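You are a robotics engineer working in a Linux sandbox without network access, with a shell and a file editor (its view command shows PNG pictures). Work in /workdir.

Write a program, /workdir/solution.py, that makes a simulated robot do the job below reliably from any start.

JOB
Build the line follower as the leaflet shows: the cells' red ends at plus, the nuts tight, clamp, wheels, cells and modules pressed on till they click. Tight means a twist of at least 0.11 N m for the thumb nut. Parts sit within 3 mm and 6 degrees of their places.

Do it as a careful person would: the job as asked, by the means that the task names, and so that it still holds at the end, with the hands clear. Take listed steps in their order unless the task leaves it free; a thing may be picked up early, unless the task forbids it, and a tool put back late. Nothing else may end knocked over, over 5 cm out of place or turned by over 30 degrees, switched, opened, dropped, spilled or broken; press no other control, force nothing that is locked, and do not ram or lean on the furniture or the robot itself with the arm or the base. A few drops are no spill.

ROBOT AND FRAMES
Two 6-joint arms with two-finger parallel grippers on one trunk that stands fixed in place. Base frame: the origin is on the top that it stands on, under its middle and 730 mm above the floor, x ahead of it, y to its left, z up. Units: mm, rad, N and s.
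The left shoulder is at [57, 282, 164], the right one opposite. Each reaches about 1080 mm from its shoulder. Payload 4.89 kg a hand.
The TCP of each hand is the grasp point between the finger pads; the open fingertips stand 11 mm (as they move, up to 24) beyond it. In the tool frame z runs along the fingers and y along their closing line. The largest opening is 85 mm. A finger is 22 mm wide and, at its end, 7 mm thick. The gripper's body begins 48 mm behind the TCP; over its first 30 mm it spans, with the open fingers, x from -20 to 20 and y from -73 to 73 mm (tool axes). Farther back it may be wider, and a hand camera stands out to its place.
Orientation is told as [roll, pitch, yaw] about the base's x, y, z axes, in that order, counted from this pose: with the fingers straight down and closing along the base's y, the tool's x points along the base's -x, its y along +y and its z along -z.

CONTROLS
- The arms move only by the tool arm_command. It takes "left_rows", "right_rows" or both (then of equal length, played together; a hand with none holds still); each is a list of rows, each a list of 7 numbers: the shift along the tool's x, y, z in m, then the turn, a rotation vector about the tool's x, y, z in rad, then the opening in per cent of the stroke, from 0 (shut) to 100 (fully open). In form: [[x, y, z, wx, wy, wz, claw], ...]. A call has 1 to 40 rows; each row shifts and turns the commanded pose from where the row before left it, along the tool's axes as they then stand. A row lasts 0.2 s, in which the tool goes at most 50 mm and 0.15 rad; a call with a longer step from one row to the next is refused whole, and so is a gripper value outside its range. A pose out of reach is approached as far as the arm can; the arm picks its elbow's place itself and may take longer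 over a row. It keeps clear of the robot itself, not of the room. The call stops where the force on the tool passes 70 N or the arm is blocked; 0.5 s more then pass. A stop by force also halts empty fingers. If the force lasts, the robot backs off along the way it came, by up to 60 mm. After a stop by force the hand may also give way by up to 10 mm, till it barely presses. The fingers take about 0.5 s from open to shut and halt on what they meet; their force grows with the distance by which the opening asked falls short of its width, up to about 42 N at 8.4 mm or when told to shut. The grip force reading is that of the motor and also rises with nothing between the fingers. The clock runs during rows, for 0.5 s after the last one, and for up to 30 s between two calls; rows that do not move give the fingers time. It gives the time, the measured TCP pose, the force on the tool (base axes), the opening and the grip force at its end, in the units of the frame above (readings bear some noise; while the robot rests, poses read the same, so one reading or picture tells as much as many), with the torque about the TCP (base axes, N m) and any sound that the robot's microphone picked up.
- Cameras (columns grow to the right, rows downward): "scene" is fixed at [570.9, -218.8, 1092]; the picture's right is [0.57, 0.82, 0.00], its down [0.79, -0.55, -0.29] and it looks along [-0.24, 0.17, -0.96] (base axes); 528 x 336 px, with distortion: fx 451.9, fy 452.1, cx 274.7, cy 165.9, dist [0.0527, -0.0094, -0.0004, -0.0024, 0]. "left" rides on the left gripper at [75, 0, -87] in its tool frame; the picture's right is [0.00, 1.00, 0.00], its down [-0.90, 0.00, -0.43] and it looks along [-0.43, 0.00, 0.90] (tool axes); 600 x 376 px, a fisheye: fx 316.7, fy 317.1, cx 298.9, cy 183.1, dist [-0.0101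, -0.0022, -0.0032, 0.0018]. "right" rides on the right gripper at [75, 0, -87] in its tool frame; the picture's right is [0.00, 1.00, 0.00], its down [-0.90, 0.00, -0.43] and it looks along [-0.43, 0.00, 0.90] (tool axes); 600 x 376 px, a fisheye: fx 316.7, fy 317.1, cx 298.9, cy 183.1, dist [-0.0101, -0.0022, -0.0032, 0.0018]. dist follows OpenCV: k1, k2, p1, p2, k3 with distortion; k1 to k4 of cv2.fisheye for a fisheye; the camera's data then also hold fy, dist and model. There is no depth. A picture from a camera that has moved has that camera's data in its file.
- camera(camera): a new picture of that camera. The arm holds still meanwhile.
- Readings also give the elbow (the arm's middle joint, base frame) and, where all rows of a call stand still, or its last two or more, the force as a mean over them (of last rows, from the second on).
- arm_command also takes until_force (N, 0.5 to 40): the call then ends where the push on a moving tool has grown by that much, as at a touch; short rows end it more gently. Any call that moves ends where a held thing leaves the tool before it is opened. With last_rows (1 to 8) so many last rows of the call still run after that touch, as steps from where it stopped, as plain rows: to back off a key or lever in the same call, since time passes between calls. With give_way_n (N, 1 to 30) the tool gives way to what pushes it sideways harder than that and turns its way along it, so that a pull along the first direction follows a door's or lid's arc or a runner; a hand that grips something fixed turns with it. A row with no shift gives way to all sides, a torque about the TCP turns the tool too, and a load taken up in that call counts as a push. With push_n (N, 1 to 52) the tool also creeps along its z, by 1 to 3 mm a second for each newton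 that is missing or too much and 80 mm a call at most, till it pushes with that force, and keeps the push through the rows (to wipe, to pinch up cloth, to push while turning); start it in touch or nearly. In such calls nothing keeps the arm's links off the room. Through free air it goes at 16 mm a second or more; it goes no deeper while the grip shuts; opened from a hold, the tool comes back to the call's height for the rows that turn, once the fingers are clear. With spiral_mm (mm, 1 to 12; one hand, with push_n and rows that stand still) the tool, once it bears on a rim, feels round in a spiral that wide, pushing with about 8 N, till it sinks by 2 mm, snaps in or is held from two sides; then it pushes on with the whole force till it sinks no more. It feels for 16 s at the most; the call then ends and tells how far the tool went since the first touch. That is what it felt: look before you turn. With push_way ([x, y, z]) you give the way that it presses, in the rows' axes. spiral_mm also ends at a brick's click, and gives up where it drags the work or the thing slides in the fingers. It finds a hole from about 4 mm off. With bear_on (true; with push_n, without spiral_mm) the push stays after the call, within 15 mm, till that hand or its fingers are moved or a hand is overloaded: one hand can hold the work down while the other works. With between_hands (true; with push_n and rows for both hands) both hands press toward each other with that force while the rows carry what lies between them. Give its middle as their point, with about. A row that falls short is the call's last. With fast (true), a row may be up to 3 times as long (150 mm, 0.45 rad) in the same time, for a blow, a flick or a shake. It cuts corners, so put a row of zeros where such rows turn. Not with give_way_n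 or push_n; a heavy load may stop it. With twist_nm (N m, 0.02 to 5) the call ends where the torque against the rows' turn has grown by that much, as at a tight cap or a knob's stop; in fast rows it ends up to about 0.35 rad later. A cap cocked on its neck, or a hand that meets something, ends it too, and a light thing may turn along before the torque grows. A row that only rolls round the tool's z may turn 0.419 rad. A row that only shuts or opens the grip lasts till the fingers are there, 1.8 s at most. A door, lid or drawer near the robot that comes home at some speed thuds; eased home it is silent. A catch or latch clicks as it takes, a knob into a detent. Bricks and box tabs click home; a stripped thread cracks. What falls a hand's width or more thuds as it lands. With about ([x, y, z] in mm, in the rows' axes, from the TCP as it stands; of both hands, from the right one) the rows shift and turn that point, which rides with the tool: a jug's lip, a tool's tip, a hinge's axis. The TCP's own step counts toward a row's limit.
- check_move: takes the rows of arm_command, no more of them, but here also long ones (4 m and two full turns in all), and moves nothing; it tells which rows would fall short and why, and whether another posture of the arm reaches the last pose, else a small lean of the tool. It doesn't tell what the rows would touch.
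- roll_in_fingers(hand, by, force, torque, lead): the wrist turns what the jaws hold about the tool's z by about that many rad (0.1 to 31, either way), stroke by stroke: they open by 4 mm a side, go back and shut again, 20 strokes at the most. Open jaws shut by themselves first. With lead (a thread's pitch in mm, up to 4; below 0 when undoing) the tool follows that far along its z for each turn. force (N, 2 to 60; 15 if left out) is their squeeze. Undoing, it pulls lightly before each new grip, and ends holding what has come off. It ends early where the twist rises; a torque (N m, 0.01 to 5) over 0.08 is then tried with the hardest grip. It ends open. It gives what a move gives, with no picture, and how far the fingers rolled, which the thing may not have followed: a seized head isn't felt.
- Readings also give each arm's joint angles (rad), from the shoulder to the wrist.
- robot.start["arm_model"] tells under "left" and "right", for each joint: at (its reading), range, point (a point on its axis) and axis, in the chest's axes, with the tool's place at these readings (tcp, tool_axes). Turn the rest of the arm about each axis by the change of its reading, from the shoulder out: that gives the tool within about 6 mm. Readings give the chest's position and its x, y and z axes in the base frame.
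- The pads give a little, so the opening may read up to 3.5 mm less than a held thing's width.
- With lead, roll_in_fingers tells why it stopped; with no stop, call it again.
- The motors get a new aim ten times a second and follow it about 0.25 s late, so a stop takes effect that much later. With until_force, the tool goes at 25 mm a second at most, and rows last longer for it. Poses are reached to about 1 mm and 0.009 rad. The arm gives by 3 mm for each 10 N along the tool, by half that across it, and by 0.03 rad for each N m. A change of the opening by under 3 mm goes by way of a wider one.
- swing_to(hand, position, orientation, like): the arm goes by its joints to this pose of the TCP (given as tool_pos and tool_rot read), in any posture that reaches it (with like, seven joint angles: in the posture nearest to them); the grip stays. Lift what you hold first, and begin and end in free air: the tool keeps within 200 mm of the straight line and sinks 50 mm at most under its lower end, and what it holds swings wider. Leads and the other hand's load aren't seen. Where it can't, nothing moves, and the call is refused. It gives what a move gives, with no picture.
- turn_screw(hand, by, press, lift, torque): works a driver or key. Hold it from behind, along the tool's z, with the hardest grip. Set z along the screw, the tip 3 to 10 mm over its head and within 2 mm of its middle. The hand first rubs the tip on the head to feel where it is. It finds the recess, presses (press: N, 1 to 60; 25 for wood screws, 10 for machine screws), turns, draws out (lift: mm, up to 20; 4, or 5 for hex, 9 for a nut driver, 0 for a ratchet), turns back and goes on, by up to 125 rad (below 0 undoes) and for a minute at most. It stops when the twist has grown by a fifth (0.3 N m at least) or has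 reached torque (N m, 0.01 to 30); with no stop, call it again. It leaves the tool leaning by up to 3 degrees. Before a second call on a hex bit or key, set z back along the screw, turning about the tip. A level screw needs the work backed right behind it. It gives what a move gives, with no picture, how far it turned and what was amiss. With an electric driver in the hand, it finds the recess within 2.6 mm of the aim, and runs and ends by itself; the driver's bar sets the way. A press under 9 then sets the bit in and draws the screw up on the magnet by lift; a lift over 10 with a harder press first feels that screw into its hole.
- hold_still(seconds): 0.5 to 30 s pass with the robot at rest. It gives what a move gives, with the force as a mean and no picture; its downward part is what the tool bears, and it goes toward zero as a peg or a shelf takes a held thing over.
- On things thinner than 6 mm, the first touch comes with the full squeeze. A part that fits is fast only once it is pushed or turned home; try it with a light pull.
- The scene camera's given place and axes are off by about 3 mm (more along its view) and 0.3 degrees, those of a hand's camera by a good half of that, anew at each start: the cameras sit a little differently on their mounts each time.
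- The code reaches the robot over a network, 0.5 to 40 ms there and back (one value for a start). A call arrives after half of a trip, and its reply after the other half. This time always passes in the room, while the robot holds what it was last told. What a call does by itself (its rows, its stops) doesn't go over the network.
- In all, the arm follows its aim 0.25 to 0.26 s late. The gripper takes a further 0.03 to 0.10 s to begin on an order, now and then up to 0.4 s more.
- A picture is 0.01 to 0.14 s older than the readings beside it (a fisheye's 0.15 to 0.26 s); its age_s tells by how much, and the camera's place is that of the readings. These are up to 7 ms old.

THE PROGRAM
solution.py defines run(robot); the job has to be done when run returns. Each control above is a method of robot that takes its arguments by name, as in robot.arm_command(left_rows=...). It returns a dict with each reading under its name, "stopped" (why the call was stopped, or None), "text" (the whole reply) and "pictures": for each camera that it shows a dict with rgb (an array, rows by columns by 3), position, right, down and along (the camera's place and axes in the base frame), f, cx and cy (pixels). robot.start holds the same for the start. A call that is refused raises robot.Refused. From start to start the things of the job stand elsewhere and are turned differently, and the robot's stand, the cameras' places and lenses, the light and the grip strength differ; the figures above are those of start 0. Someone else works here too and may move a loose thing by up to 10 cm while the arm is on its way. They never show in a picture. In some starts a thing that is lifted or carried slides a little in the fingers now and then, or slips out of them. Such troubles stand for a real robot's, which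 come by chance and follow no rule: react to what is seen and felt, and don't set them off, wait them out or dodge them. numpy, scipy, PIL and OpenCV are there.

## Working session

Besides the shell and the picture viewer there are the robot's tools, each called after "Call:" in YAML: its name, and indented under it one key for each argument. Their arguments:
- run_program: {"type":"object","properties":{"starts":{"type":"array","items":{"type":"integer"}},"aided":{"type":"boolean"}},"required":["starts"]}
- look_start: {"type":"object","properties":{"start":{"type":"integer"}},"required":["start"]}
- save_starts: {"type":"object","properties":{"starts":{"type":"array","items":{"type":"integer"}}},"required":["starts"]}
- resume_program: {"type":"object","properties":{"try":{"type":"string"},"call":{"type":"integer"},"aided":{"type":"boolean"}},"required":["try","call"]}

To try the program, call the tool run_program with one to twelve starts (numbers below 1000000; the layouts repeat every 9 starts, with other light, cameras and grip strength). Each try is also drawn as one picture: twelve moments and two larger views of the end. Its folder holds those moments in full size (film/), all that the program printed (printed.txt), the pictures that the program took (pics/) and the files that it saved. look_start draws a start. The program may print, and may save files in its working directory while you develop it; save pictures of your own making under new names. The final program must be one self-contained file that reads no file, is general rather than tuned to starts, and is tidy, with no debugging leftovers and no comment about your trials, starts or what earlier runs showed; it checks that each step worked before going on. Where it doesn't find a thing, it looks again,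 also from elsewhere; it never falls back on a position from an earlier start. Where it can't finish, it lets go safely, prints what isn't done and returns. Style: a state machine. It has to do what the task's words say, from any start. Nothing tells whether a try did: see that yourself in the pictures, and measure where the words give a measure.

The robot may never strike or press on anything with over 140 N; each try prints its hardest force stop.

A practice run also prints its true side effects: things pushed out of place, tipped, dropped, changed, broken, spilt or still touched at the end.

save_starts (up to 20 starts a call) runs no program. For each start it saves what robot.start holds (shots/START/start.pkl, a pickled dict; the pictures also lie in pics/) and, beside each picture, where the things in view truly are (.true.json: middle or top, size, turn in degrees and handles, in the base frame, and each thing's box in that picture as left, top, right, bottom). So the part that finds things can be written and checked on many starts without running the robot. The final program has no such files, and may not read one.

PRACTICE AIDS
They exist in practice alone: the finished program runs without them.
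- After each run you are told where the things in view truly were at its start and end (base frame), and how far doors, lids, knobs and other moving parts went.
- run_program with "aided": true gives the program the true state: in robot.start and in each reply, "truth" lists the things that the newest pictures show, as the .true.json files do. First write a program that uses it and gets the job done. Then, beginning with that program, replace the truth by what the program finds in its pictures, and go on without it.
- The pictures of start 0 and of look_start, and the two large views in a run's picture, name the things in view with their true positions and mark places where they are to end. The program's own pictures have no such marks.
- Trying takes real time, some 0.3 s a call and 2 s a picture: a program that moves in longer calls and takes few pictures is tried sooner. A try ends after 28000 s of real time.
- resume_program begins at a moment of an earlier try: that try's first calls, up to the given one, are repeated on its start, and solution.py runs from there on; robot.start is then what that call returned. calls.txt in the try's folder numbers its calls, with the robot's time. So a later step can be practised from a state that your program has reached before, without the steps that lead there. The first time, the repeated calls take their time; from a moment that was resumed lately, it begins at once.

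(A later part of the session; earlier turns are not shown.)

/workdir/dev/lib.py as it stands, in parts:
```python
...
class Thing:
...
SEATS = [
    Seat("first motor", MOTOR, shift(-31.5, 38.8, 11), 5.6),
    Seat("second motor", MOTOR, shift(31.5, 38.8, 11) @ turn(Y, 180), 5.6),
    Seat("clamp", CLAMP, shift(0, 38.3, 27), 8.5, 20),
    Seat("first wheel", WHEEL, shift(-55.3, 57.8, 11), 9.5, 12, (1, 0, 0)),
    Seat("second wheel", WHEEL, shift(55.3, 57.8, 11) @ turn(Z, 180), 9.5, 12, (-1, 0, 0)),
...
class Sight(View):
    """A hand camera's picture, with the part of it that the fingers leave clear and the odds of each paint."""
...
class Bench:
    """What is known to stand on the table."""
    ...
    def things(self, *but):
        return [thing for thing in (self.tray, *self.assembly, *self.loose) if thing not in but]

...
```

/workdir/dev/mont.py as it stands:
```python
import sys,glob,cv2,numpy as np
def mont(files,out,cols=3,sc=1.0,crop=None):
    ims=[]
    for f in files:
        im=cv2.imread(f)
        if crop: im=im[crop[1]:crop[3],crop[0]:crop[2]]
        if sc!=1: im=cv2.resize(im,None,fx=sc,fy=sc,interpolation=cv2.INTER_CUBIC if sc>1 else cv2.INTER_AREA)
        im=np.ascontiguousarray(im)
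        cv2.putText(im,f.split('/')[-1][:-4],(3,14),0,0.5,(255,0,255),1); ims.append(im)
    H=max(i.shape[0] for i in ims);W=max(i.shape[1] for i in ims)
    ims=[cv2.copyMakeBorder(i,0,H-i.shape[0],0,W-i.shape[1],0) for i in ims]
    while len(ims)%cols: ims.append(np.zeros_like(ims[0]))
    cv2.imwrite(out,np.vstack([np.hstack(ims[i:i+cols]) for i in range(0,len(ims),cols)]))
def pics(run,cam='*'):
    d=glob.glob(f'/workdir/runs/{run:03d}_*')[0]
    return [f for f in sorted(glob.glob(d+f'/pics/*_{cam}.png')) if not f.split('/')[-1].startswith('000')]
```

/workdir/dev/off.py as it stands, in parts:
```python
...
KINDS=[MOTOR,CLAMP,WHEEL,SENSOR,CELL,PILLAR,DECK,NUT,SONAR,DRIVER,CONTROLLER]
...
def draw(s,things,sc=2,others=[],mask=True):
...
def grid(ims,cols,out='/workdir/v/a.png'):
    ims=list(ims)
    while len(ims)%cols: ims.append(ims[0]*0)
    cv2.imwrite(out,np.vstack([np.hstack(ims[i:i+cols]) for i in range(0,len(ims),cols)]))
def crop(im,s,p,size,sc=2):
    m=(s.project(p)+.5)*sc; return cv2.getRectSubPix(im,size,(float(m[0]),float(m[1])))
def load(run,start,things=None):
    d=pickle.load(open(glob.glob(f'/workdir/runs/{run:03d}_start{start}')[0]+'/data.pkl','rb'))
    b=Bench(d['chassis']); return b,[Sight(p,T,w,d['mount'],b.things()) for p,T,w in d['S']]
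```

```bash
cd /workdir; cat src/g_plan.py
```

```text
# ------------------------------------------------------------------------------------------------
# Planning: poses of the hand that are in reach and keep clear of things
# ------------------------------------------------------------------------------------------------

HOVER = 55.0


class Bench:
    """What is known to stand on the table."""

    def __init__(self, place):
        self.tray, self.chassis = Thing(TRAY, place), Thing(CHASSIS, place)
        self.fitted, self.loose, self.nests = {}, [], []

    @property
    def assembly(self):
        return [self.chassis, *self.fitted.values()]

    @property
    def ground(self):
        return self.tray.place[2] + FLOOR

    def wanted(self, kind):
        return sum(seat.kind is kind and seat not in self.fitted for seat in SEATS)

    def missing(self):
        return [kind for kind in KINDS if sum(thing.kind is kind for thing in self.loose) < self.wanted(kind)]

    def free_places(self, kind):
        """Empty places on the tray, the nearest to the chassis first; nests are left out for their chocks."""
        low, high = self.bounds(self.assembly + self.loose + self.nests)[:, :, :2]
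        spots = np.array(list(itertools.product(range(-300, 301, 20), range(-120, 101, 20))), float)
        room = np.linalg.norm(np.maximum(np.maximum(low - spots[:, None], spots[:, None] - high), 0), axis=2).min(1)
        spots = spots[(room > kind.shape.reach + 22) & (np.abs(spots[:, 1]) < 150 - kind.shape.reach)]
        return [self.tray.pose @ shift(x, y, FLOOR) for x, y in sorted(spots, key=np.linalg.norm)]

    def things(self, *but):
        return [thing for thing in (self.tray, *self.assembly, *self.loose) if thing not in but]

    def under_leaflet(self, points):
        """How much higher the points would have to be to keep clear of the leaflet behind the tray."""
        local = apply(inverse(self.tray.pose), points)
        return ((local[:, 1] - 175) / 0.45 - local[:, 2] + 1e3 * np.minimum(local[:, 1] - 160, 0)).max()

    def bounds(self, things):
        """The lower and upper corners of boxes round all solids, in the tray's frame."""
        corners = []
        for thing in things:
            T, shape = inverse(self.tray.pose) @ thing.pose, thing.kind.shape
            centre, half = apply(T, shape.centre), shape.half @ np.abs(T[:3, :3]).T
            corners.append(np.stack([centre - half, centre + half]))
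        return np.concatenate(corners, 1)


def lean(T):
    return np.degrees(np.arccos(np.clip(-T[..., 2, 2], -1, 1)))


def backed(tool, distance):
    return tool @ shift(z=-distance)


@functools.lru_cache(maxsize=None)
def holds(kind):
    """The ways to hold a part: the grip, the tool's pose in the part's frame, and a cost."""
    found = []
    for grip, side, pitch in itertools.product(kind.grips, BOTH if kind.round_axis is None else [1], range(0, 360, 10)):
        y = side * grip.axis
        z = spin(y * np.radians(pitch)) @ np.roll(grip.axis, 1)
        for extra in {0, grip.spare / 2, grip.spare}:
            place = grip.point + z * (grip.depth + extra - fingertip(grip.width))
            found.append((grip, pose(place, np.c_[np.cross(y, z), y, z]), grip.cost - extra))
    return found


@dataclass
class Plan:
    """How to take a part, and where it is to go: to a seat or else onto the tray."""
    thing: Thing
    origin: np.ndarray
    grip: Grip
    hold: np.ndarray
    opening: float
    goal: np.ndarray
    release: float
    seat: Seat = None


class Planner:
    def __init__(self, arm, bench, camera):
        self.arm, self.bench, self.camera = arm, bench, camera

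    def strain(self, T):
        """A cost for leaning the tool, for bringing the wrist close to the shoulder and for winding it up."""
        wrist = T[..., :3, 3] - 242 * T[..., :3, 2] - self.arm.chain.point[0]
        radius = np.hypot(wrist[..., 0], wrist[..., 1])
        winding = wrap(np.arctan2(-T[..., 1, 0], -T[..., 0, 0]) - np.arctan2(wrist[..., 1], wrist[..., 0]))
        cost = lean(T) ** 2 / 60 + 0.15 * np.maximum(300 - radius, 0) + 0.4 * winding ** 2
        return np.where((radius > 255) & (lean(T) < 52), cost, np.inf)

    def free(self, tool, width, things):
        points, room = hand_points(round(width, 1))
        points = apply(tool, points)
        near = sorted(things, key=lambda thing: np.linalg.norm(thing.place - tool[:3, 3]))
        return self.bench.under_leaflet(points) < 0 and not any(
            thing.kind.shape.touches(apply(inverse(thing.pose), points), room)
            for thing in near if np.linalg.norm(thing.place - tool[:3, 3]) < thing.kind.shape.reach + 160)

    def viewpoint(self, target, distance, wish):
        """The pose, turned as nearly as wished, that has the target in the middle of the picture."""
        leans = [np.zeros(3)] + [spin(Z * k * np.pi / 4) @ X * a for k in range(8) for a in (0.2, 0.4, 0.6)]
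        yaw, wished_lean = yaw_and_lean(wish)
        sight = self.camera[:3, 3] + distance * self.camera[:3, 2]
        turns = [wish] + [upright(yaw + k * np.pi / 6, lean) for k in range(12) for lean in leans + [wished_lean]]
        poses = np.array([pose(target - R @ sight, R) for R in turns])
        cost = 0.3 * self.strain(poses) + 30 * np.linalg.norm(poses[:, :3, :3] - wish, axis=(1, 2))
        for i in np.argsort(cost)[:np.isfinite(cost).sum()]:
            T = poses[i]
            if self.rise(T, STROKE, None) <= 0 and self.arm.posture(T) is not None and self.arm.can_go(T):
                return T
        raise Trouble("no place to look from")

    def rise(self, tool, width, load):
        """How much higher the hand and its load would have to be to pass over everything."""
        bench, pieces = self.bench, hand_pieces(round(width))
        points = apply(tool, hand_points(round(width))[0])
        local, starts = apply(inverse(bench.tray.pose), points), np.cumsum([0] + [len(p) for p, _ in pieces[:-1]])
        own = np.stack([np.minimum.reduceat(local, starts), np.maximum.reduceat(local, starts)])
        if load:
            own = np.concatenate([own, bench.bounds([Thing(load.kind, tool @ load.pose)])], 1)
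        low, high = bench.bounds(bench.things())
        over = ((own[0, :, None, :2] < high[:, :2] + 14) & (own[1, :, None, :2] > low[:, :2] - 14)).all(2)
        rises = (high[:, 2] - own[0, :, None, 2])[over]
        return max(rises.max(initial=FLOOR - own[0, :, 2].min()) + 11, bench.under_leaflet(points))

    def route(self, goal, width, load=None):
        """Poses from where the hand is to the goal that pass low over everything."""
        arm, way = self.arm, [self.arm.aim]
        for corner in arm.sweep(arm.aim, arm.joints, goal):
            way += arm.line(way[-1], corner, 25)
        heights = np.array([T[2, 3] + max(self.rise(T, width, load), 0) for T in way])
        heights = np.max([heights, np.r_[heights[1:], 0], np.r_[0, heights[:-1]]], 0)
        heights = np.minimum(np.maximum.accumulate(heights), np.maximum.accumulate(heights[::-1])[::-1])
        return [moved(T, Z * (height - T[2, 3])) for T, height in zip(way, heights)] + [goal]

    def opening(self, tool, grip, thing, margins):
        """The first of the openings at which the hand can come to this part and leave it, or None."""
        others = self.bench.things(thing)
        if not self.free(tool, grip.width, others):
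            return None
        for margin in margins:
            width = min(grip.width + margin, STROKE)
            if all(self.free(backed(tool, d), width, others + [thing]) for d in (0, 12, 30)):
                return width
        return None

    def plan(self, things, goals, way=-Z, most_lean=90):
        """The easiest way to bring one of these parts to one of the goals, or None."""
        kind, options = things[0].kind, []
        sources = [(thing, thing.pose @ turned) for thing in things for turned in likenesses(kind)]
        origins, goals = (np.array(a) for a in ([T for _, T in sources], [T @ S for T in goals for S in likenesses(kind)]))
        for grip, hold, cost in holds(kind):
            picks, places = origins @ hold, goals @ hold
            pick_cost, place_cost = self.strain(picks), np.where(lean(places) < most_lean, self.strain(places), np.inf)
            options.append((cost + pick_cost.min() + place_cost.min(), grip, hold, pick_cost, place_cost))
        best, least = None, np.inf
        for bound, grip, hold, pick_cost, place_cost in sorted(options, key=lambda option: option[0]):
            if bound > least - 2:
                break
            place = self.cheapest(place_cost, lambda i: self.placing(Thing(kind, goals[i]), grip, hold, way))
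            pick = place and self.cheapest(pick_cost, lambda i: self.picking(sources[i][0], grip, origins[i] @ hold))
            if pick:
                cost = bound - pick_cost.min() - place_cost.min() + pick[0] + place[0]
                if cost < least:
                    thing, origin = sources[pick[1]]
                    least, best = cost, Plan(thing, origin, grip, hold, pick[2], goals[place[1]], place[2])
        return best

    def to_seat(self, things, seat):
        """A nut is turned about the tool's own axis, so it must go on with the tool upright."""
        chassis = self.bench.chassis.pose
        plan = self.plan(things, [chassis @ seat.pose], chassis[:3, :3] @ seat.way, 4 if seat.kind is NUT else 90)
        if plan:
            plan.seat = seat
        return plan

    def aside(self, things, seat):
        """A move to a place and side from which the part can go to its seat, or else onto another side."""
        kind, places = seat.kind, self.bench.free_places(seat.kind)[:12:3]
        ways = [[place @ turn(Z, heading) @ rest for place in places for heading in range(0, 360, 45)] for rest in rests(kind)]
        plans = [plan for plan in (self.plan(things, goals) for goals in ways if goals) if plan]
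        useful = (plan for plan in plans if self.to_seat([Thing(kind, plan.goal)], seat))
        tipped = (plan for plan in plans if np.abs(plan.goal[2, :3] - plan.origin[2, :3]).max() > 0.7)
        return next(itertools.chain(useful, tipped), None)

    @staticmethod
    def cheapest(costs, check):
        """The cost, index and opening of the cheapest choice that passes the check; narrow openings cost more."""
        for i in np.argsort(costs)[:min(np.isfinite(costs).sum(), 24)]:
            opening, penalty = check(i)
            if opening:
                return costs[i] + penalty, i, opening
        return None

    def picking(self, thing, grip, tool):
        opening = self.opening(tool, grip, thing, (18, 11, 6))
        if opening and self.arm.can_work(backed(tool, HOVER), tool, moved(tool, 40 * Z)):
            return opening, 0.5 * (min(grip.width + 18, STROKE) - opening)
        return None, 0

    def placing(self, thing, grip, hold, way):
        tool = thing.pose @ hold
        opening = self.opening(tool, grip, thing, (5, 3.6))
        if opening and self.arm.can_work(moved(tool, -15 * way + 60 * Z), tool, backed(tool, HOVER)):
            return opening, 0
        return None, 0
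```

```bash
cd /workdir; cat src/h_job.py; cat dev/harness.py dev/build.py dev/off.py solution.py
```

```text
# ------------------------------------------------------------------------------------------------
# The job: each state does one thing, checks it, and returns the next state.
# ------------------------------------------------------------------------------------------------

SEATED = (3, 3, 0.15, 0.15, 0.15, 2)
IN_HAND = (1.5, 0.3, 1.5, 0.5, 3, 0.5)
STANDOFF = 8.0
NUT_TWIST, NUT_LEAD = 0.22, 0.7
MOST_SETBACKS = 10


def note(*a):
    pass


class Build:
    def __init__(self, robot):
        self.robot, self.arm = robot, Arm(robot, "right")
        self.camera = inverse(self.arm.pose) @ View(robot.start["pictures"]["right"]).given
        self.mounting = np.eye(4)
        self.bench = self.planner = self.plan = self.held = self.goal = None
        self.setbacks = self.misses = 0

    def run(self):
        state = self.make_room
        while state:
            try:
                state = state()
            except (Trouble, self.robot.Refused) as trouble:
                print(f"{state.__name__}: {trouble}")
                self.setbacks += 1
                state = self.recover if self.setbacks <= MOST_SETBACKS else None if state == self.give_up else self.give_up

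    # Moving and looking

    def travel(self, goal, opening=None):
        """Goes low over everything to the goal; the fingers change their opening once they are clear."""
        arm = self.arm
        way = self.planner.route(goal, max(arm.width, opening or 0), self.held)
        if opening and abs(opening - arm.opening) > 1 and way[0][2, 3] > arm.aim[2, 3] + 3:
            arm.move(way.pop(0))
        arrived = arm.move(*way, opening=opening, rest=3)
        self.check_grip()
        if not arrived:
            raise Trouble("the arm did not get there")

    def check_grip(self):
        if self.held and self.arm.width < 0.5 * self.plan.grip.width:
            self.held = None
            raise Trouble(f"the {self.plan.thing.kind.name} slipped out")

    def look(self):
        data = self.arm.call("camera", camera="right")["pictures"]["right"]
        return Sight(data, self.arm.pose, self.arm.width, self.mounting, self.bench.things())

    def look_at(self, target, distance, wish=None):
        wish = upright(yaw_and_lean(self.arm.pose[:3, :3])[0]) if wish is None else wish
        self.travel(self.planner.viewpoint(target, distance, wish), STROKE)
        return self.look()

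    def take_stock(self, sight, fallen=False):
        """Forgets the loose parts that are not where they were, and adds those that are new in the picture."""
        bench = self.bench
        for thing in list(bench.loose):
            if sight.sees(sight.project(thing.place), 12):
                before = thing.pose
                refine([thing], [sight], bench.things(thing), doubt_at_rest(thing), searches=(6, 3, 1.5))
                rating = rate(thing, sight, bench.things(thing))
                if not rating.good or rating.seen < 0.8:
                    thing.pose = before
                if not rating.good and rating.seen > 0.7 and (rating.edges < 0.35 or rating.gain < 0):
                    note("forgot", thing, rating)
                    bench.loose.remove(thing)
        kinds = [kind for kind in KINDS if bench.wanted(kind)]
        for thing in Search(sight, bench.things(), bench.ground).parts(kinds, fallen):
            bench.loose = [known for known in bench.loose if np.linalg.norm((known.place - thing.place)[:2]) > 12] + [thing]
            note("found", thing)

    def measure_chassis(self, sight, others):
        bench = self.bench
        others = [bench.tray, *bench.loose, *others]
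        before = bench.chassis.pose
        refine(bench.assembly, [sight], others, SEATED, searches=(5, 2.5, 1.5))
        note("chassis", gap(before, bench.chassis.pose), rate(bench.chassis, sight, others + bench.assembly[1:]))

    # The states

    def make_room(self):
        """Folds the left wrist up, so that the right hand has the whole tray."""
        left = Arm(self.robot, "left")
        start = left.joints
        folded = np.minimum(start + [0, 0, 0, 0.45, 1.3, 0], left.chain.range[:, 1] - 0.08)
        to_tool = left.aim @ inverse(left.chain.forward(start)[0])
        left.move(*[to_tool @ left.chain.forward(q)[0] for q in np.linspace(start, folded, 11)[1:]], rest=1)
        return self.find_kit

    def find_kit(self):
        """Finds the chassis in the scene's picture, and then from above which way round it lies."""
        for guess in red_plates(View(self.arm.call("camera", camera="scene")["pictures"]["scene"])):
            self.bench = Bench(guess @ turn(Z, 180 * (apply(inverse(guess), self.arm.aim[:3, 3])[1] > 0)))
            self.planner = Planner(self.arm, self.bench, self.camera)
            sight = self.look_at(guess[:3, 3], 290)
            rated = []
            for place, heading in itertools.product([guess] + red_plates(sight)[:1], (0, 180)):
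                chassis = Thing(CHASSIS, place @ turn(Z, heading))
                refine([chassis], [sight], [], (20, 20, 5, 0.5, 0.5, 10), searches=(12, 8, 5, 3, 1.5))
                rated.append((rate(chassis, sight, [Thing(TRAY, chassis.pose)]), chassis))
            rating, chassis = max(rated, key=lambda pair: pair[0].gain * pair[0].edges)
            if rating.good:
                self.bench.tray.pose = self.bench.chassis.pose = chassis.pose
                return self.calibrate
        raise Trouble("the kit was not found")

    def calibrate(self):
        """Measures the chassis from all sides, and with it how the camera sits on the hand."""
        bench, sights = self.bench, []
        yaw = yaw_and_lean(self.arm.pose[:3, :3])[0]
        for heading, pitch, distance in ((-90, 22, 170), (-90, -15, 230), (0, -20, 170), (0, 22, 230),
                                         (90, 22, 170), (90, -15, 230)):
            wish = upright(yaw + np.radians(heading)) @ spin(Y * np.radians(pitch))
            sights.append(self.look_at(bench.chassis.place, distance, wish))
        self.mounting = refine([bench.chassis], sights, [bench.tray], (10, 10, 10, 0.2, 0.2, 5),
                               searches=(6, 4, 2.5, 1.5), mounting=self.mounting)
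        bench.tray.pose = bench.chassis.pose
        if np.median([rate(bench.chassis, sight, [bench.tray]).edges for sight in sights]) < 0.5:
            raise Trouble("the chassis could not be measured")
        return self.survey

    def survey(self):
        """Looks along the tray until all parts are found; after a setback, for fallen ones too."""
        bench = self.bench
        along = bench.tray.pose[:3, 0] * np.sign(bench.tray.pose[:3, 0] @ (bench.tray.place - self.arm.chain.point[0]))
        wish = upright(np.arctan2(along[1], along[0]) + 0.5 * (self.setbacks % 3 - 1) * (self.setbacks > 0))
        for distance in np.linspace(370, -270, 7) - 25 * (self.setbacks % 3):
            self.take_stock(self.look_at(bench.tray.place + along * distance + Z * FLOOR, 220, wish), self.setbacks > 0)
            if not bench.missing():
                break
        bench.nests = bench.nests or [Thing(thing.kind, thing.pose) for thing in bench.loose]
        if self.next_seat().kind in bench.missing():
            raise Trouble(f"not every {self.next_seat().kind.name} was found")
        return self.choose

    def next_seat(self):
        return next((seat for seat in SEATS if seat not in self.bench.fitted), None)

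    def choose(self):
        """Plans the leaflet's next step."""
        seat = self.next_seat()
        if seat is None:
            return self.finish
        things = [thing for thing in self.bench.loose if thing.kind is seat.kind]
        self.plan = things and self.planner.to_seat(things, seat)
        if not self.plan and seat.kind in self.bench.missing():
            return self.survey
        self.plan = self.plan or self.planner.aside(things, seat)
        if not self.plan:
            raise Trouble(f"there is no way to take the {seat.name}")
        self.plan.thing.pose, self.misses = self.plan.origin, 0
        self.goal = inverse(self.bench.chassis.pose) @ self.plan.goal
        return self.approach

    def approach(self):
        """Looks at the part from just above it."""
        plan, thing = self.plan, self.plan.thing
        hover = backed(thing.pose @ plan.hold, HOVER)
        self.travel(moved(hover, Z * max(self.planner.rise(hover, STROKE, None), 0)), STROKE)
        sight, count = self.look(), len(self.bench.loose)
        self.take_stock(sight, self.setbacks > 0)
        if thing not in self.bench.loose or np.linalg.norm(thing.place - plan.origin[:3, 3]) > 6:
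            return self.choose
        rating = rate(thing, sight, self.bench.things(thing))
        note("hover", thing, rating)
        if not rating.good:
            self.bench.loose.remove(thing)
            raise Trouble(f"the {thing.kind.name} could not be made out")
        return self.grasp if len(self.bench.loose) <= count else self.choose

    def grasp(self):
        arm, plan, thing = self.arm, self.plan, self.plan.thing
        pick = thing.pose @ plan.hold
        arm.move(backed(pick, HOVER), opening=plan.opening)
        arm.move(backed(pick, 30))
        arm.move(pick, step=5, rest=1, until_force=6)
        if np.linalg.norm(gap(arm.pose, pick)[:3]) > 3:
            raise Trouble(f"the fingers met something at the {thing.kind.name}")
        arm.settle(pick, 0.8, 2)
        arm.move(opening=0, rest=1)
        note("shut", arm.width, gap(pick, arm.pose))
        if not -3.5 < arm.width - plan.grip.width < 2.5:
            arm.move(opening=plan.opening, rest=1)
            raise Trouble(f"the {thing.kind.name} is not between the fingers")
        nominal = inverse(plan.hold)
        self.held = Thing(thing.kind, nudged(nominal, gap(nominal, inverse(arm.pose) @ thing.pose) * [1, 0, 1, 0, 1, 0]))
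        self.bench.loose.remove(thing)
        arm.move(moved(arm.aim, 14 * Z), step=10, rest=1)
        self.check_grip()
        return self.carry

    def way_in(self):
        """The tool's pose with the part at its goal, the way there, and how far ahead of it the part engages."""
        chassis, seat = self.bench.chassis.pose, self.plan.seat
        way, engage = (chassis[:3, :3] @ seat.way, seat.engage) if seat else (-Z, 5)
        return chassis @ self.goal @ inverse(self.held.pose), way, engage

    def carry(self):
        """Brings the part just short of its place, and measures it and the chassis in one picture."""
        arm, held = self.arm, self.held
        home, way, engage = self.way_in()
        short = moved(home, -way * (engage + STANDOFF))
        if np.linalg.norm(gap(arm.aim, short)[:3]) > engage + 2 * STANDOFF:
            self.travel(short)
        else:
            arm.move(short, step=10, rest=3)
        sight = self.look()
        self.check_grip()
        part = Thing(held.kind, arm.pose @ held.pose)
        refine([part], [sight], self.bench.things(), IN_HAND, arm.pose[:3, :3], (8, 5, 2.5, 1.5))
        rating = rate(part, sight, self.bench.things())
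        note("in hand", gap(held.pose, inverse(arm.pose) @ part.pose), rating)
        held.pose = inverse(arm.pose) @ part.pose
        self.measure_chassis(sight, [part])
        return self.insert

    def insert(self):
        """Feels the part into its place and presses it home."""
        arm, seat = self.arm, self.plan.seat
        home, way, engage = self.way_in()
        push, clicks = seat.push if seat else 0, arm.clicks

        def left():
            return gap(arm.pose, home)[:3] @ way

        def is_home():
            return arm.clicks > clicks if push else left() < (5.5 if self.held.kind is NUT else 1.5 if seat else 3)

        def press(force, **options):
            arm.move(rest=3, push_n=force, push_way=(arm.pose[:3, :3].T @ way).tolist(), **options)
            note("  press", force, options, left(), gap(home, arm.pose), arm.force, arm.clicks - clicks)

        ready = moved(home, -way * (engage + 3.5))
        arm.move(ready, rest=2)
        arm.settle(ready)
        arm.move(moved(arm.aim, way * (left() + (0.5 if seat else 3))), step=2, rest=1, until_force=5)
        note("  touch", left(), gap(home, arm.pose), arm.force, arm.clicks - clicks)
        self.check_grip()
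        if seat and (push or not is_home()):
            press(10 if push else 7)
        if seat and not is_home() and left() > engage - 2.5 and self.misses:
            press(max(push, 8), spiral_mm=3)
        if push and not is_home() and (left() < engage - 2 or self.misses):
            press(push)
        self.check_grip()
        if is_home():
            return self.tighten if seat and seat.kind is NUT else self.release
        arm.move(moved(arm.aim, -way * (engage + STANDOFF - left())), step=5, rest=3)
        self.misses += 1
        if self.misses > 2:
            raise Trouble(f"the {self.held.kind.name} does not go into its place")
        return self.carry

    def tighten(self):
        """Spins the nut down its stud until it stands the twist."""
        arm, rolled = self.arm, 0
        while rolled < 65:
            reply = arm.call("roll_in_fingers", hand="right", by=31, force=15, torque=NUT_TWIST, lead=NUT_LEAD)
            arm.aim, arm.opening, rolled = arm.pose, arm.width, rolled + max(reply["fingers rolled"], 3)
            note("  rolled", rolled, reply["stopped"], gap(self.way_in()[0], arm.pose))
            if reply["stopped"]:
                break
        if "torque asked for" not in (reply["stopped"] or ""):
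            self.held = None
            raise Trouble("the nut did not come tight")
        return self.release

    def release(self):
        arm, plan = self.arm, self.plan
        plan.thing.pose, self.held = arm.pose @ self.held.pose, None
        arm.move(opening=max(plan.release, arm.opening), rest=1)
        arm.move(backed(arm.aim, 30), step=15)
        return self.inspect

    def inspect(self):
        """Looks whether the part stays where it was put."""
        bench, thing, seat = self.bench, self.plan.thing, self.plan.seat
        thing.pose = bench.chassis.pose @ self.goal
        bench.loose.append(thing)
        above = backed(self.arm.aim, 30)
        self.travel(moved(above, Z * max(self.planner.rise(above, STROKE, None), 0)), STROKE)
        sight = self.look()
        if not seat:
            self.take_stock(sight, True)
            return self.choose
        self.measure_chassis(sight, [])
        thing.pose = goal = bench.chassis.pose @ self.goal
        refine([thing], [sight], bench.things(thing), (3, 3, 0.3, 1, 1, 5))
        rating, off = rate(thing, sight, bench.things(thing)), gap(goal, thing.pose)
        note("inspect", off, rating)
        bench.loose.remove(thing)
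        bench.fitted[seat], self.setbacks = Thing(seat.kind, goal), 0
        return self.choose

    def recover(self):
        """Gets the hand free and clear, so that the step can be planned anew."""
        arm = self.arm
        if self.held:
            return self.give_up
        arm.move(opening=max(arm.width, 10) + 4, rest=1)
        arm.move(backed(arm.aim, 30), step=15)
        self.take_stock(self.look_at(arm.pose[:3, 3] * [1, 1, 0] + Z * self.bench.ground, 220), True)
        return self.choose

    def give_up(self):
        print("Not done:", ", ".join(seat.name for seat in SEATS if not self.bench or seat not in self.bench.fitted))
        return None

    def finish(self):
        self.look_at(self.bench.chassis.place, 290)
        print("The line follower is built.")
        return None


def run(robot):
    Build(robot).run()
import lib,pickle,time,traceback
from lib import *
np.set_printoptions(precision=1,suppress=True,linewidth=200)
Mi=inverse(turn(Z,45))
def show(T):
    m=Mi@T; return '(%.1f %.1f %.1f | %.0f %.0f %.0f)'%(*m[:3,3],*Rotation.from_matrix(m[:3,:3]).as_euler('xyz',degrees=True))
def go(robot):
    F=open('log.txt','w'); t0=time.time(); S=[]; n=[0]; TR=[]
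    def fmt(a):
        if isinstance(a,Thing): return a.kind.name+show(a.pose)
        if isinstance(a,Rating): return 's%.2f p%.2f e%.2f g%.0f'%(a.seen,a.paint,a.edges,a.gain)
        if isinstance(a,np.ndarray) and a.shape==(6,): return '['+' '.join('%.1f'%x for x in a*[1,1,1,57.3,57.3,57.3])+']'
        if isinstance(a,np.ndarray): return '['+' '.join('%.1f'%x for x in a.ravel())+']'
        if isinstance(a,float): return '%.1f'%a
        return str(a)
    def note(*a):
        if a[0] in ('chassis','inspect','shut','  touch','  press','  rolled'):
            a=[np.r_[Mi[:3,:3]@x[:3],Mi[:3,:3]@x[3:]] if isinstance(x,np.ndarray) and x.shape==(6,) else Mi[:3,:3]@x if isinstance(x,np.ndarray) and x.shape==(3,) else x for x in a]
        print(' ',*map(fmt,a),file=F,flush=True)
    lib.note=note
    def pr(*a): print(*a); print('!!',*a,file=F,flush=True)
    lib.print=pr
    call=Arm.call
    def logged(self,control,**k):
        r=call(self,control,**k); n[0]+=1
        ex=[l[:170] for l in r['text'].split('\n') if l.startswith(('stopped','heard'))]
        if ex and not ('until_force' in k or 'push_n' in k or control=='roll_in_fingers') or any('thud' in l or 'leaves' in l or 'left the' in l for l in ex): note('   call',n[0],control,ex)
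        if 'truth' in r and control=='camera': TR.append((len(S),r['truth']))
        return r
    Arm.call=logged
    b=Build(robot); look=b.look; cur=['']
    def l():
        s=look(); d=dict(b.arm.reply['pictures']['right']); d['rgb']=cv2.imencode('.png',d['rgb'])[1]
        S.append(dict(pic=d,tool=b.arm.pose,width=b.arm.width,mount=b.mounting,state=cur[0],seat=b.next_seat() and b.next_seat().name,held=b.held and (b.held.kind.name,b.held.pose),
          tray=b.bench.tray.pose,chassis=b.bench.chassis.pose,fitted=[(k.name,t.pose) for k,t in b.bench.fitted.items()],loose=[(t.kind.name,t.pose) for t in b.bench.loose],goal=b.goal))
        return s
    b.look=l
    for name in 'make_room find_kit calibrate survey choose approach grasp carry insert tighten release inspect recover put_back give_up finish'.split():
        if not hasattr(b,name): continue
        def wrap_(f,name=name):
            def g():
                cur[0]=name
                if name not in ('approach','grasp','release','insert','inspect','carry','tighten'):
                    print(name,b.bench and b.next_seat() and b.next_seat().name,'t=%.0f real=%.0f call=%d pic=%d'%(b.arm.reply['t'],time.time()-t0,n[0],len(S)),file=F,flush=True)
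                r=f()
                if name=='choose' and b.plan: note('plan','seat' if b.plan.seat else 'aside',b.plan.thing,'w',b.plan.grip.width,'lean %.0f %.0f'%(lean(b.plan.origin@b.plan.hold),lean(b.plan.goal@b.plan.hold)))
                return r
            g.__name__=name; return g
        setattr(b,name,wrap_(getattr(b,name)))
    try: b.run()
    except Exception: traceback.print_exc(file=F); raise
    finally:
        F.flush(); pickle.dump(dict(S=S,TR=TR),open('data.pkl','wb'))
import glob,sys
def text(upto='zz'):
    return ''.join(open(f).read() for f in sorted(glob.glob('/workdir/src/*.py')) if f.split('/')[-1]<=upto)
if __name__=='__main__':
    open('/workdir/dev/lib.py','w').write(text())
from lib import *
import json,glob,pickle,time
from mont import pics
np.set_printoptions(precision=2,suppress=True,linewidth=170)
M=turn(Z,45); Mi=inverse(M)
KINDS=[MOTOR,CLAMP,WHEEL,SENSOR,CELL,PILLAR,DECK,NUT,SONAR,DRIVER,CONTROLLER]
def camtool(s=0):
    st=pickle.load(open(f'/workdir/shots/{s}/start.pkl','rb'))
    T=pose(st['right_tool_pos'],Rotation.from_euler('xyz',st['right_tool_rot']).as_matrix()@DOWN)
    return inverse(T)@View(st['pictures']['right']).given
CT=camtool()
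def sight(f,things,mount=np.eye(4),width=85):
    d=json.load(open(f[:-4]+'.json')); d['rgb']=cv2.imread(f)[:,:,::-1].copy()
    return Sight(d,View(d).given@inverse(CT),width,mount,things)
def show(T):
    m=Mi@T; return '%7.2f %7.2f %6.2f | %6.1f %6.1f %6.1f'%(*m[:3,3],*Rotation.from_matrix(m[:3,:3]).as_euler('xyz',degrees=True))
def draw(s,things,sc=2,others=[],mask=True):
    im=((s.rgb[:,:,::-1]/255.)**.7*255).astype(np.uint8)
    im=cv2.resize(im,None,fx=sc,fy=sc,interpolation=cv2.INTER_CUBIC)
    if mask:
        cs,_=cv2.findContours(cv2.resize((~s.clear).astype(np.uint8),None,fx=sc,fy=sc),cv2.RETR_LIST,cv2.CHAIN_APPROX_NONE); cv2.drawContours(im,cs,-1,(0,255,255),1)
    for t in things:
        sh=t.kind.shape; so,pl,tg=sh.outline(apply(inverse(t.pose),s.eye)); P=apply(t.pose,sh.points(so,pl))
        ok=trace(s.eye,unit(P-s.eye),list(things)+others)[0]>np.linalg.norm(P-s.eye,axis=1)-0.3
        for q in (s.project(P[ok])+.5)*sc-.5: cv2.circle(im,(int(round(q[0]*16)),int(round(q[1]*16))),10,(255,0,255),-1,cv2.LINE_AA,4)
    return im
def grid(ims,cols,out='/workdir/v/a.png'):
    ims=list(ims)
    while len(ims)%cols: ims.append(ims[0]*0)
    cv2.imwrite(out,np.vstack([np.hstack(ims[i:i+cols]) for i in range(0,len(ims),cols)]))
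def crop(im,s,p,size,sc=2):
    m=(s.project(p)+.5)*sc; return cv2.getRectSubPix(im,size,(float(m[0]),float(m[1])))
def load(run,start,things=None):
    d=pickle.load(open(glob.glob(f'/workdir/runs/{run:03d}_start{start}')[0]+'/data.pkl','rb'))
    b=Bench(d['chassis']); return b,[Sight(p,T,w,d['mount'],b.things()) for p,T,w in d['S']]
import sys; sys.path.insert(0,'/workdir/dev')
import harness
def run(robot): harness.go(robot)
```

```bash
cd /workdir; ls runs; cat runs/018_start1/log.txt; tail -25 runs/018_start1/calls.txt; ls runs/018_start1 runs/018_start1/film
```

```text
002_start4
003_start0
004_start0
005_start0
006_start0
007_start2
008_start0
009_start0
010_start0
011_start0
012_start0
013_start0
014_start0
015_start0
016_start1
016_start2
017_start1
017_start2
017_start3
017_start4
017_start5
017_start7
017_start8
018_start1
make_room None t=0 real=0 call=0 pic=0
find_kit None t=0 real=2 call=1 pic=0
calibrate first motor t=8 real=10 call=4 pic=1
survey first motor t=31 real=36 call=16 pic=7
  found controller(530.7 -312.3 20.1 | 0 -0 90)
  found clamp(531.3 -132.1 14.1 | -0 0 0)
  found cell(531.3 -243.1 18.0 | -0 -0 -180)
  found cell(530.7 -188.1 18.0 | -0 0 -0)
  found thumb nut(463.0 -384.4 16.1 | -0 0 -40)
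  found thumb nut(514.8 -384.7 16.1 | -0 -0 -50)
  found thumb nut(566.6 -385.1 16.1 | 0 0 -50)
  found motor(411.2 -264.4 20.1 | 180 -0 -180)
  found wheel(423.7 -159.6 37.0 | 0 2 -180)
  found motor driver(415.5 -332.0 19.1 | -0 -0 -0)
  found thumb nut(410.8 -385.0 16.1 | 0 -0 -45)
  found sonar(335.7 -370.0 24.6 | -0 0 -1)
  found line sensor(106.1 -370.3 15.6 | -0 0 -0)
  found wheel(18.5 -159.3 36.8 | -0 3 -0)
  found motor(31.2 -264.1 20.1 | 0 0 0)
  found pillar(-20.3 -369.2 27.2 | 0 0 -50)
  found pillar(31.4 -369.5 27.2 | 0 0 -40)
  found top deck(-89.2 -205.3 16.6 | 0 -0 -0)
  found pillar(-124.4 -369.4 27.2 | -0 -0 -50)
  found pillar(-72.7 -369.4 27.2 | -0 0 -50)
choose first motor t=61 real=72 call=30 pic=14
  plan seat motor(31.8 -264.8 20.1 | -0 0 -0) w 18.8 lean 0 0
  forgot line sensor(106.1 -370.3 15.6 | -0 0 -0) s0.99 p0.16 e0.35 g1501
  hover motor(30.9 -263.7 20.1 | -0 0 -0) s1.00 p0.91 e0.72 g9239
  shut 18.6 [-0.0 0.6 -0.2 -0.0 -0.3 0.0]
  in hand [0.7 -0.2 0.3 -0.1 -4.2 0.2] s0.90 p0.56 e0.51 g7964
  chassis [-0.1 -0.3 -0.1 -0.0 0.0 0.0] s0.67 p0.90 e0.88 g119213
    touch 1.9 [0.3 -0.0 1.9 -0.1 -0.0 0.1] [-0.1 -0.1 0.5] 0
    press 7 {} -0.3 [-0.2 0.2 -0.3 0.1 -0.0 0.1] [-1.7 1.4 1.9] 0
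  chassis [-0.1 0.4 0.1 0.1 0.1 0.1] s0.85 p0.93 e0.85 g93881
  inspect [-0.2 0.9 0.0 -0.1 0.1 0.0] s0.99 p0.80 e0.69 g7631
choose second motor t=92 real=108 call=52 pic=17
  plan seat motor(412.9 -264.8 20.1 | 180 -0 180) w 18.8 lean 0 0
  forgot motor(412.9 -264.8 20.1 | 180 -0 180) s1.00 p0.00 e0.00 g-11028
  found motor(365.4 -200.6 20.1 | 180 0 -178)
choose second motor t=97 real=115 call=54 pic=18
  plan seat motor(365.4 -200.6 20.1 | 180 0 -178) w 18.8 lean 0 0
  hover motor(365.7 -201.3 20.1 | 180 0 -178) s1.00 p0.93 e0.78 g9209
  shut 19.0 [0.2 -0.2 -0.4 -0.3 0.3 0.4]
  in hand [1.3 -0.3 0.5 -0.1 -4.1 0.1] s0.86 p0.60 e0.51 g8546
  chassis [0.4 -0.4 -0.1 0.1 -0.1 0.1] s0.64 p0.84 e0.84 g105516
    touch 1.6 [-0.2 0.2 1.6 -0.1 0.3 -0.3] [0.3 1.6 0.4] 0
    press 7 {} -1.5 [-0.2 -0.9 -1.5 0.1 0.3 -0.3] [-1.0 -0.6 1.5] 0
  chassis [0.0 0.1 0.0 0.1 -0.0 -0.2] s0.75 p0.89 e0.84 g79686
  inspect [0.3 0.3 0.0 0.2 -0.2 -0.0] s0.98 p0.81 e0.72 g7972
choose clamp t=124 real=146 call=76 pic=21
  plan seat clamp(531.3 -132.1 14.1 | -0 0 0) w 18 lean 0 0
  hover clamp(530.8 -132.5 14.1 | 0 0 -0) s1.00 p0.98 e0.96 g12639
  shut 17.8 [-0.6 -0.2 -0.5 -0.1 -0.4 0.1]
  in hand [-0.4 -0.3 -0.5 -0.1 -0.6 -0.0] s0.93 p0.97 e0.94 g21173
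  chassis [-0.3 0.0 0.1 -0.1 -0.0 -0.1] s0.68 p0.89 e0.91 g81572
    touch -0.1 [0.2 -0.0 -0.1 -0.3 -0.2 0.0] [-0.9 0.5 0.2] 1
    press 10 {} -0.3 [0.1 -0.0 -0.3 -0.3 -0.5 0.0] [-2.8 0.1 9.3] 1
  chassis [-0.5 0.4 0.0 -0.0 0.1 0.0] s0.75 p0.87 e0.87 g63392
  inspect [0.2 -0.3 -0.0 -0.1 0.2 -0.1] s1.00 p0.91 e0.96 g11109
choose first wheel t=157 real=187 call=99 pic=24
  plan seat wheel(18.5 -159.3 36.8 | -0 3 -0) w 55.6 lean 3 0
  hover wheel(18.2 -159.7 36.7 | 0 2 -0) s1.00 p0.93 e0.82 g17109
  shut 56.0 [0.3 0.7 -0.2 -0.0 0.1 0.2]
  in hand [-3.0 -0.3 1.3 -0.0 -4.8 -0.1] s0.97 p0.94 e0.61 g33530
  chassis [0.0 -0.3 0.0 0.0 -0.0 -0.2] s0.14 p0.94 e0.68 g9617
    touch 5.1 [-5.1 1.1 -0.3 0.1 -0.1 -0.1] [-0.7 -0.1 -0.7] 0
    press 10 {} 1.7 [-1.6 0.9 -0.6 0.1 -0.1 -0.1] [0.8 -0.4 -1.2] 0
    press 12 {} -5.0 [5.0 1.0 0.3 0.1 0.3 -0.2] [-10.8 -0.5 5.3] 1
  chassis [1.2 0.1 -0.0 0.2 0.0 -0.5] s0.52 p0.89 e0.83 g37293
  inspect [-0.6 0.2 -0.0 -0.0 -0.3 -0.1] s1.00 p0.77 e0.38 g10457
choose second wheel t=188 real=226 call=122 pic=27
  plan seat wheel(423.7 -159.6 37.0 | -180 2 -180) w 55.6 lean 2 1
  hover wheel(423.7 -159.5 36.9 | 180 3 180) s1.00 p0.98 e0.94 g17694
  shut 55.7 [0.6 -0.3 -0.5 -0.2 0.2 0.2]
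!! carry: the arm did not get there
recover second wheel t=204 real=241 call=131 pic=28
give_up second wheel t=204 real=241 call=131 pic=28
!! Not done: second wheel, line sensor, cell 1, cell 2, pillar 1, pillar 2, pillar 3, pillar 4, top deck, thumb nut 1, thumb nut 2, thumb nut 3, thumb nut 4, sonar, motor driver, controller
121 170.3 s arm_command
122 173.0 s arm_command
123 173.1 s camera
124 174.6 s arm_command
125 175.8 s arm_command
126 176.9 s arm_command
127 178.0 s arm_command
128 179.1 s arm_command
129 181.0 s arm_command
130 182.1 s arm_command
131 183.2 s arm_command
132 184.6 s arm_command
133 185.5 s arm_command
134 186.2 s arm_command
135 187.9 s arm_command
136 187.9 s camera
137 192.3 s arm_command
138 192.3 s camera
139 194.3 s arm_command
140 195.0 s arm_command
141 197.1 s arm_command
142 198.2 s arm_command
143 199.7 s arm_command
144 200.8 s arm_command
145 203.5 s arm_command
runs/018_start1:
calls.txt
data.pkl
film
film.png
log.txt
pics
printed.txt
solution.py

runs/018_start1/film:
00_0s.png
01_15s.png
02_28s.png
03_47s.png
04_67s.png
05_85s.png
06_97s.png
07_115s.png
08_136s.png
09_161s.png
10_181s.png
11_204s.png
```

View /workdir/start0/pics/000_scene.png

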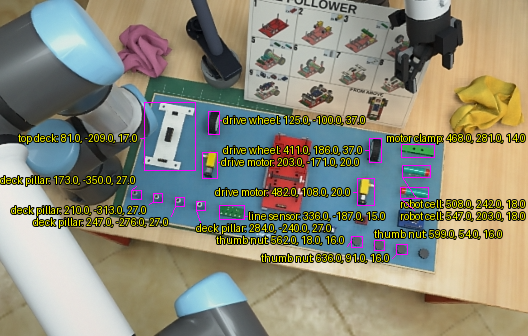

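```bash
cd /workdir; cat > dev/rd.py <<'EOF'
from off import *
BY={k.name:k for k in KINDS}; SE={s.name:s for s in SEATS}
def rundir(n): return glob.glob(f'/workdir/runs/{n:03d}_start*')[0]
def data(n): return pickle.load(open(rundir(n)+'/data.pkl','rb'))
def bench_of(e):
    b=Bench(e['tray']); b.chassis.pose=e['chassis']
    b.fitted={SE[n]:Thing(SE[n].kind,T) for n,T in e['fitted']}
    b.loose=[Thing(BY[n],T) for n,T in e['loose']]
    return b
def sight_of(e,b=None):
    b=b or bench_of(e); d=dict(e['pic']); d['rgb']=cv2.imdecode(d['rgb'],1)
    return Sight(d,e['tool'],e['width'],e['mount'],b.things())
def R(r): return 's%.2f p%.2f e%.2f g%.0f'%(r.seen,r.paint,r.edges,r.gain)
def G(a): return '['+' '.join('%.1f'%x for x in a*[1,1,1,57.3,57.3,57.3])+']'
EOF
cat > dev/t13.py <<'EOF'
from rd import *
d=data(18); ims=[]
for e in d['S']:
    if e['state']=='carry':
        b=bench_of(e); s=sight_of(e,b); t=Thing(BY[e['held'][0]],e['tool']@e['held'][1])
        ims.append(crop(draw(s,[t],3,b.things()),s,t.place,(760,640),3))
grid(ims,2)
EOF
cd dev; OMP_NUM_THREADS=1 python t13.py; cat ../runs/018_start1/printed.txt
```

```text
carry: the arm did not get there
Not done: second wheel, line sensor, cell 1, cell 2, pillar 1, pillar 2, pillar 3, pillar 4, top deck, thumb nut 1, thumb nut 2, thumb nut 3, thumb nut 4, sonar, motor driver, controller
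```

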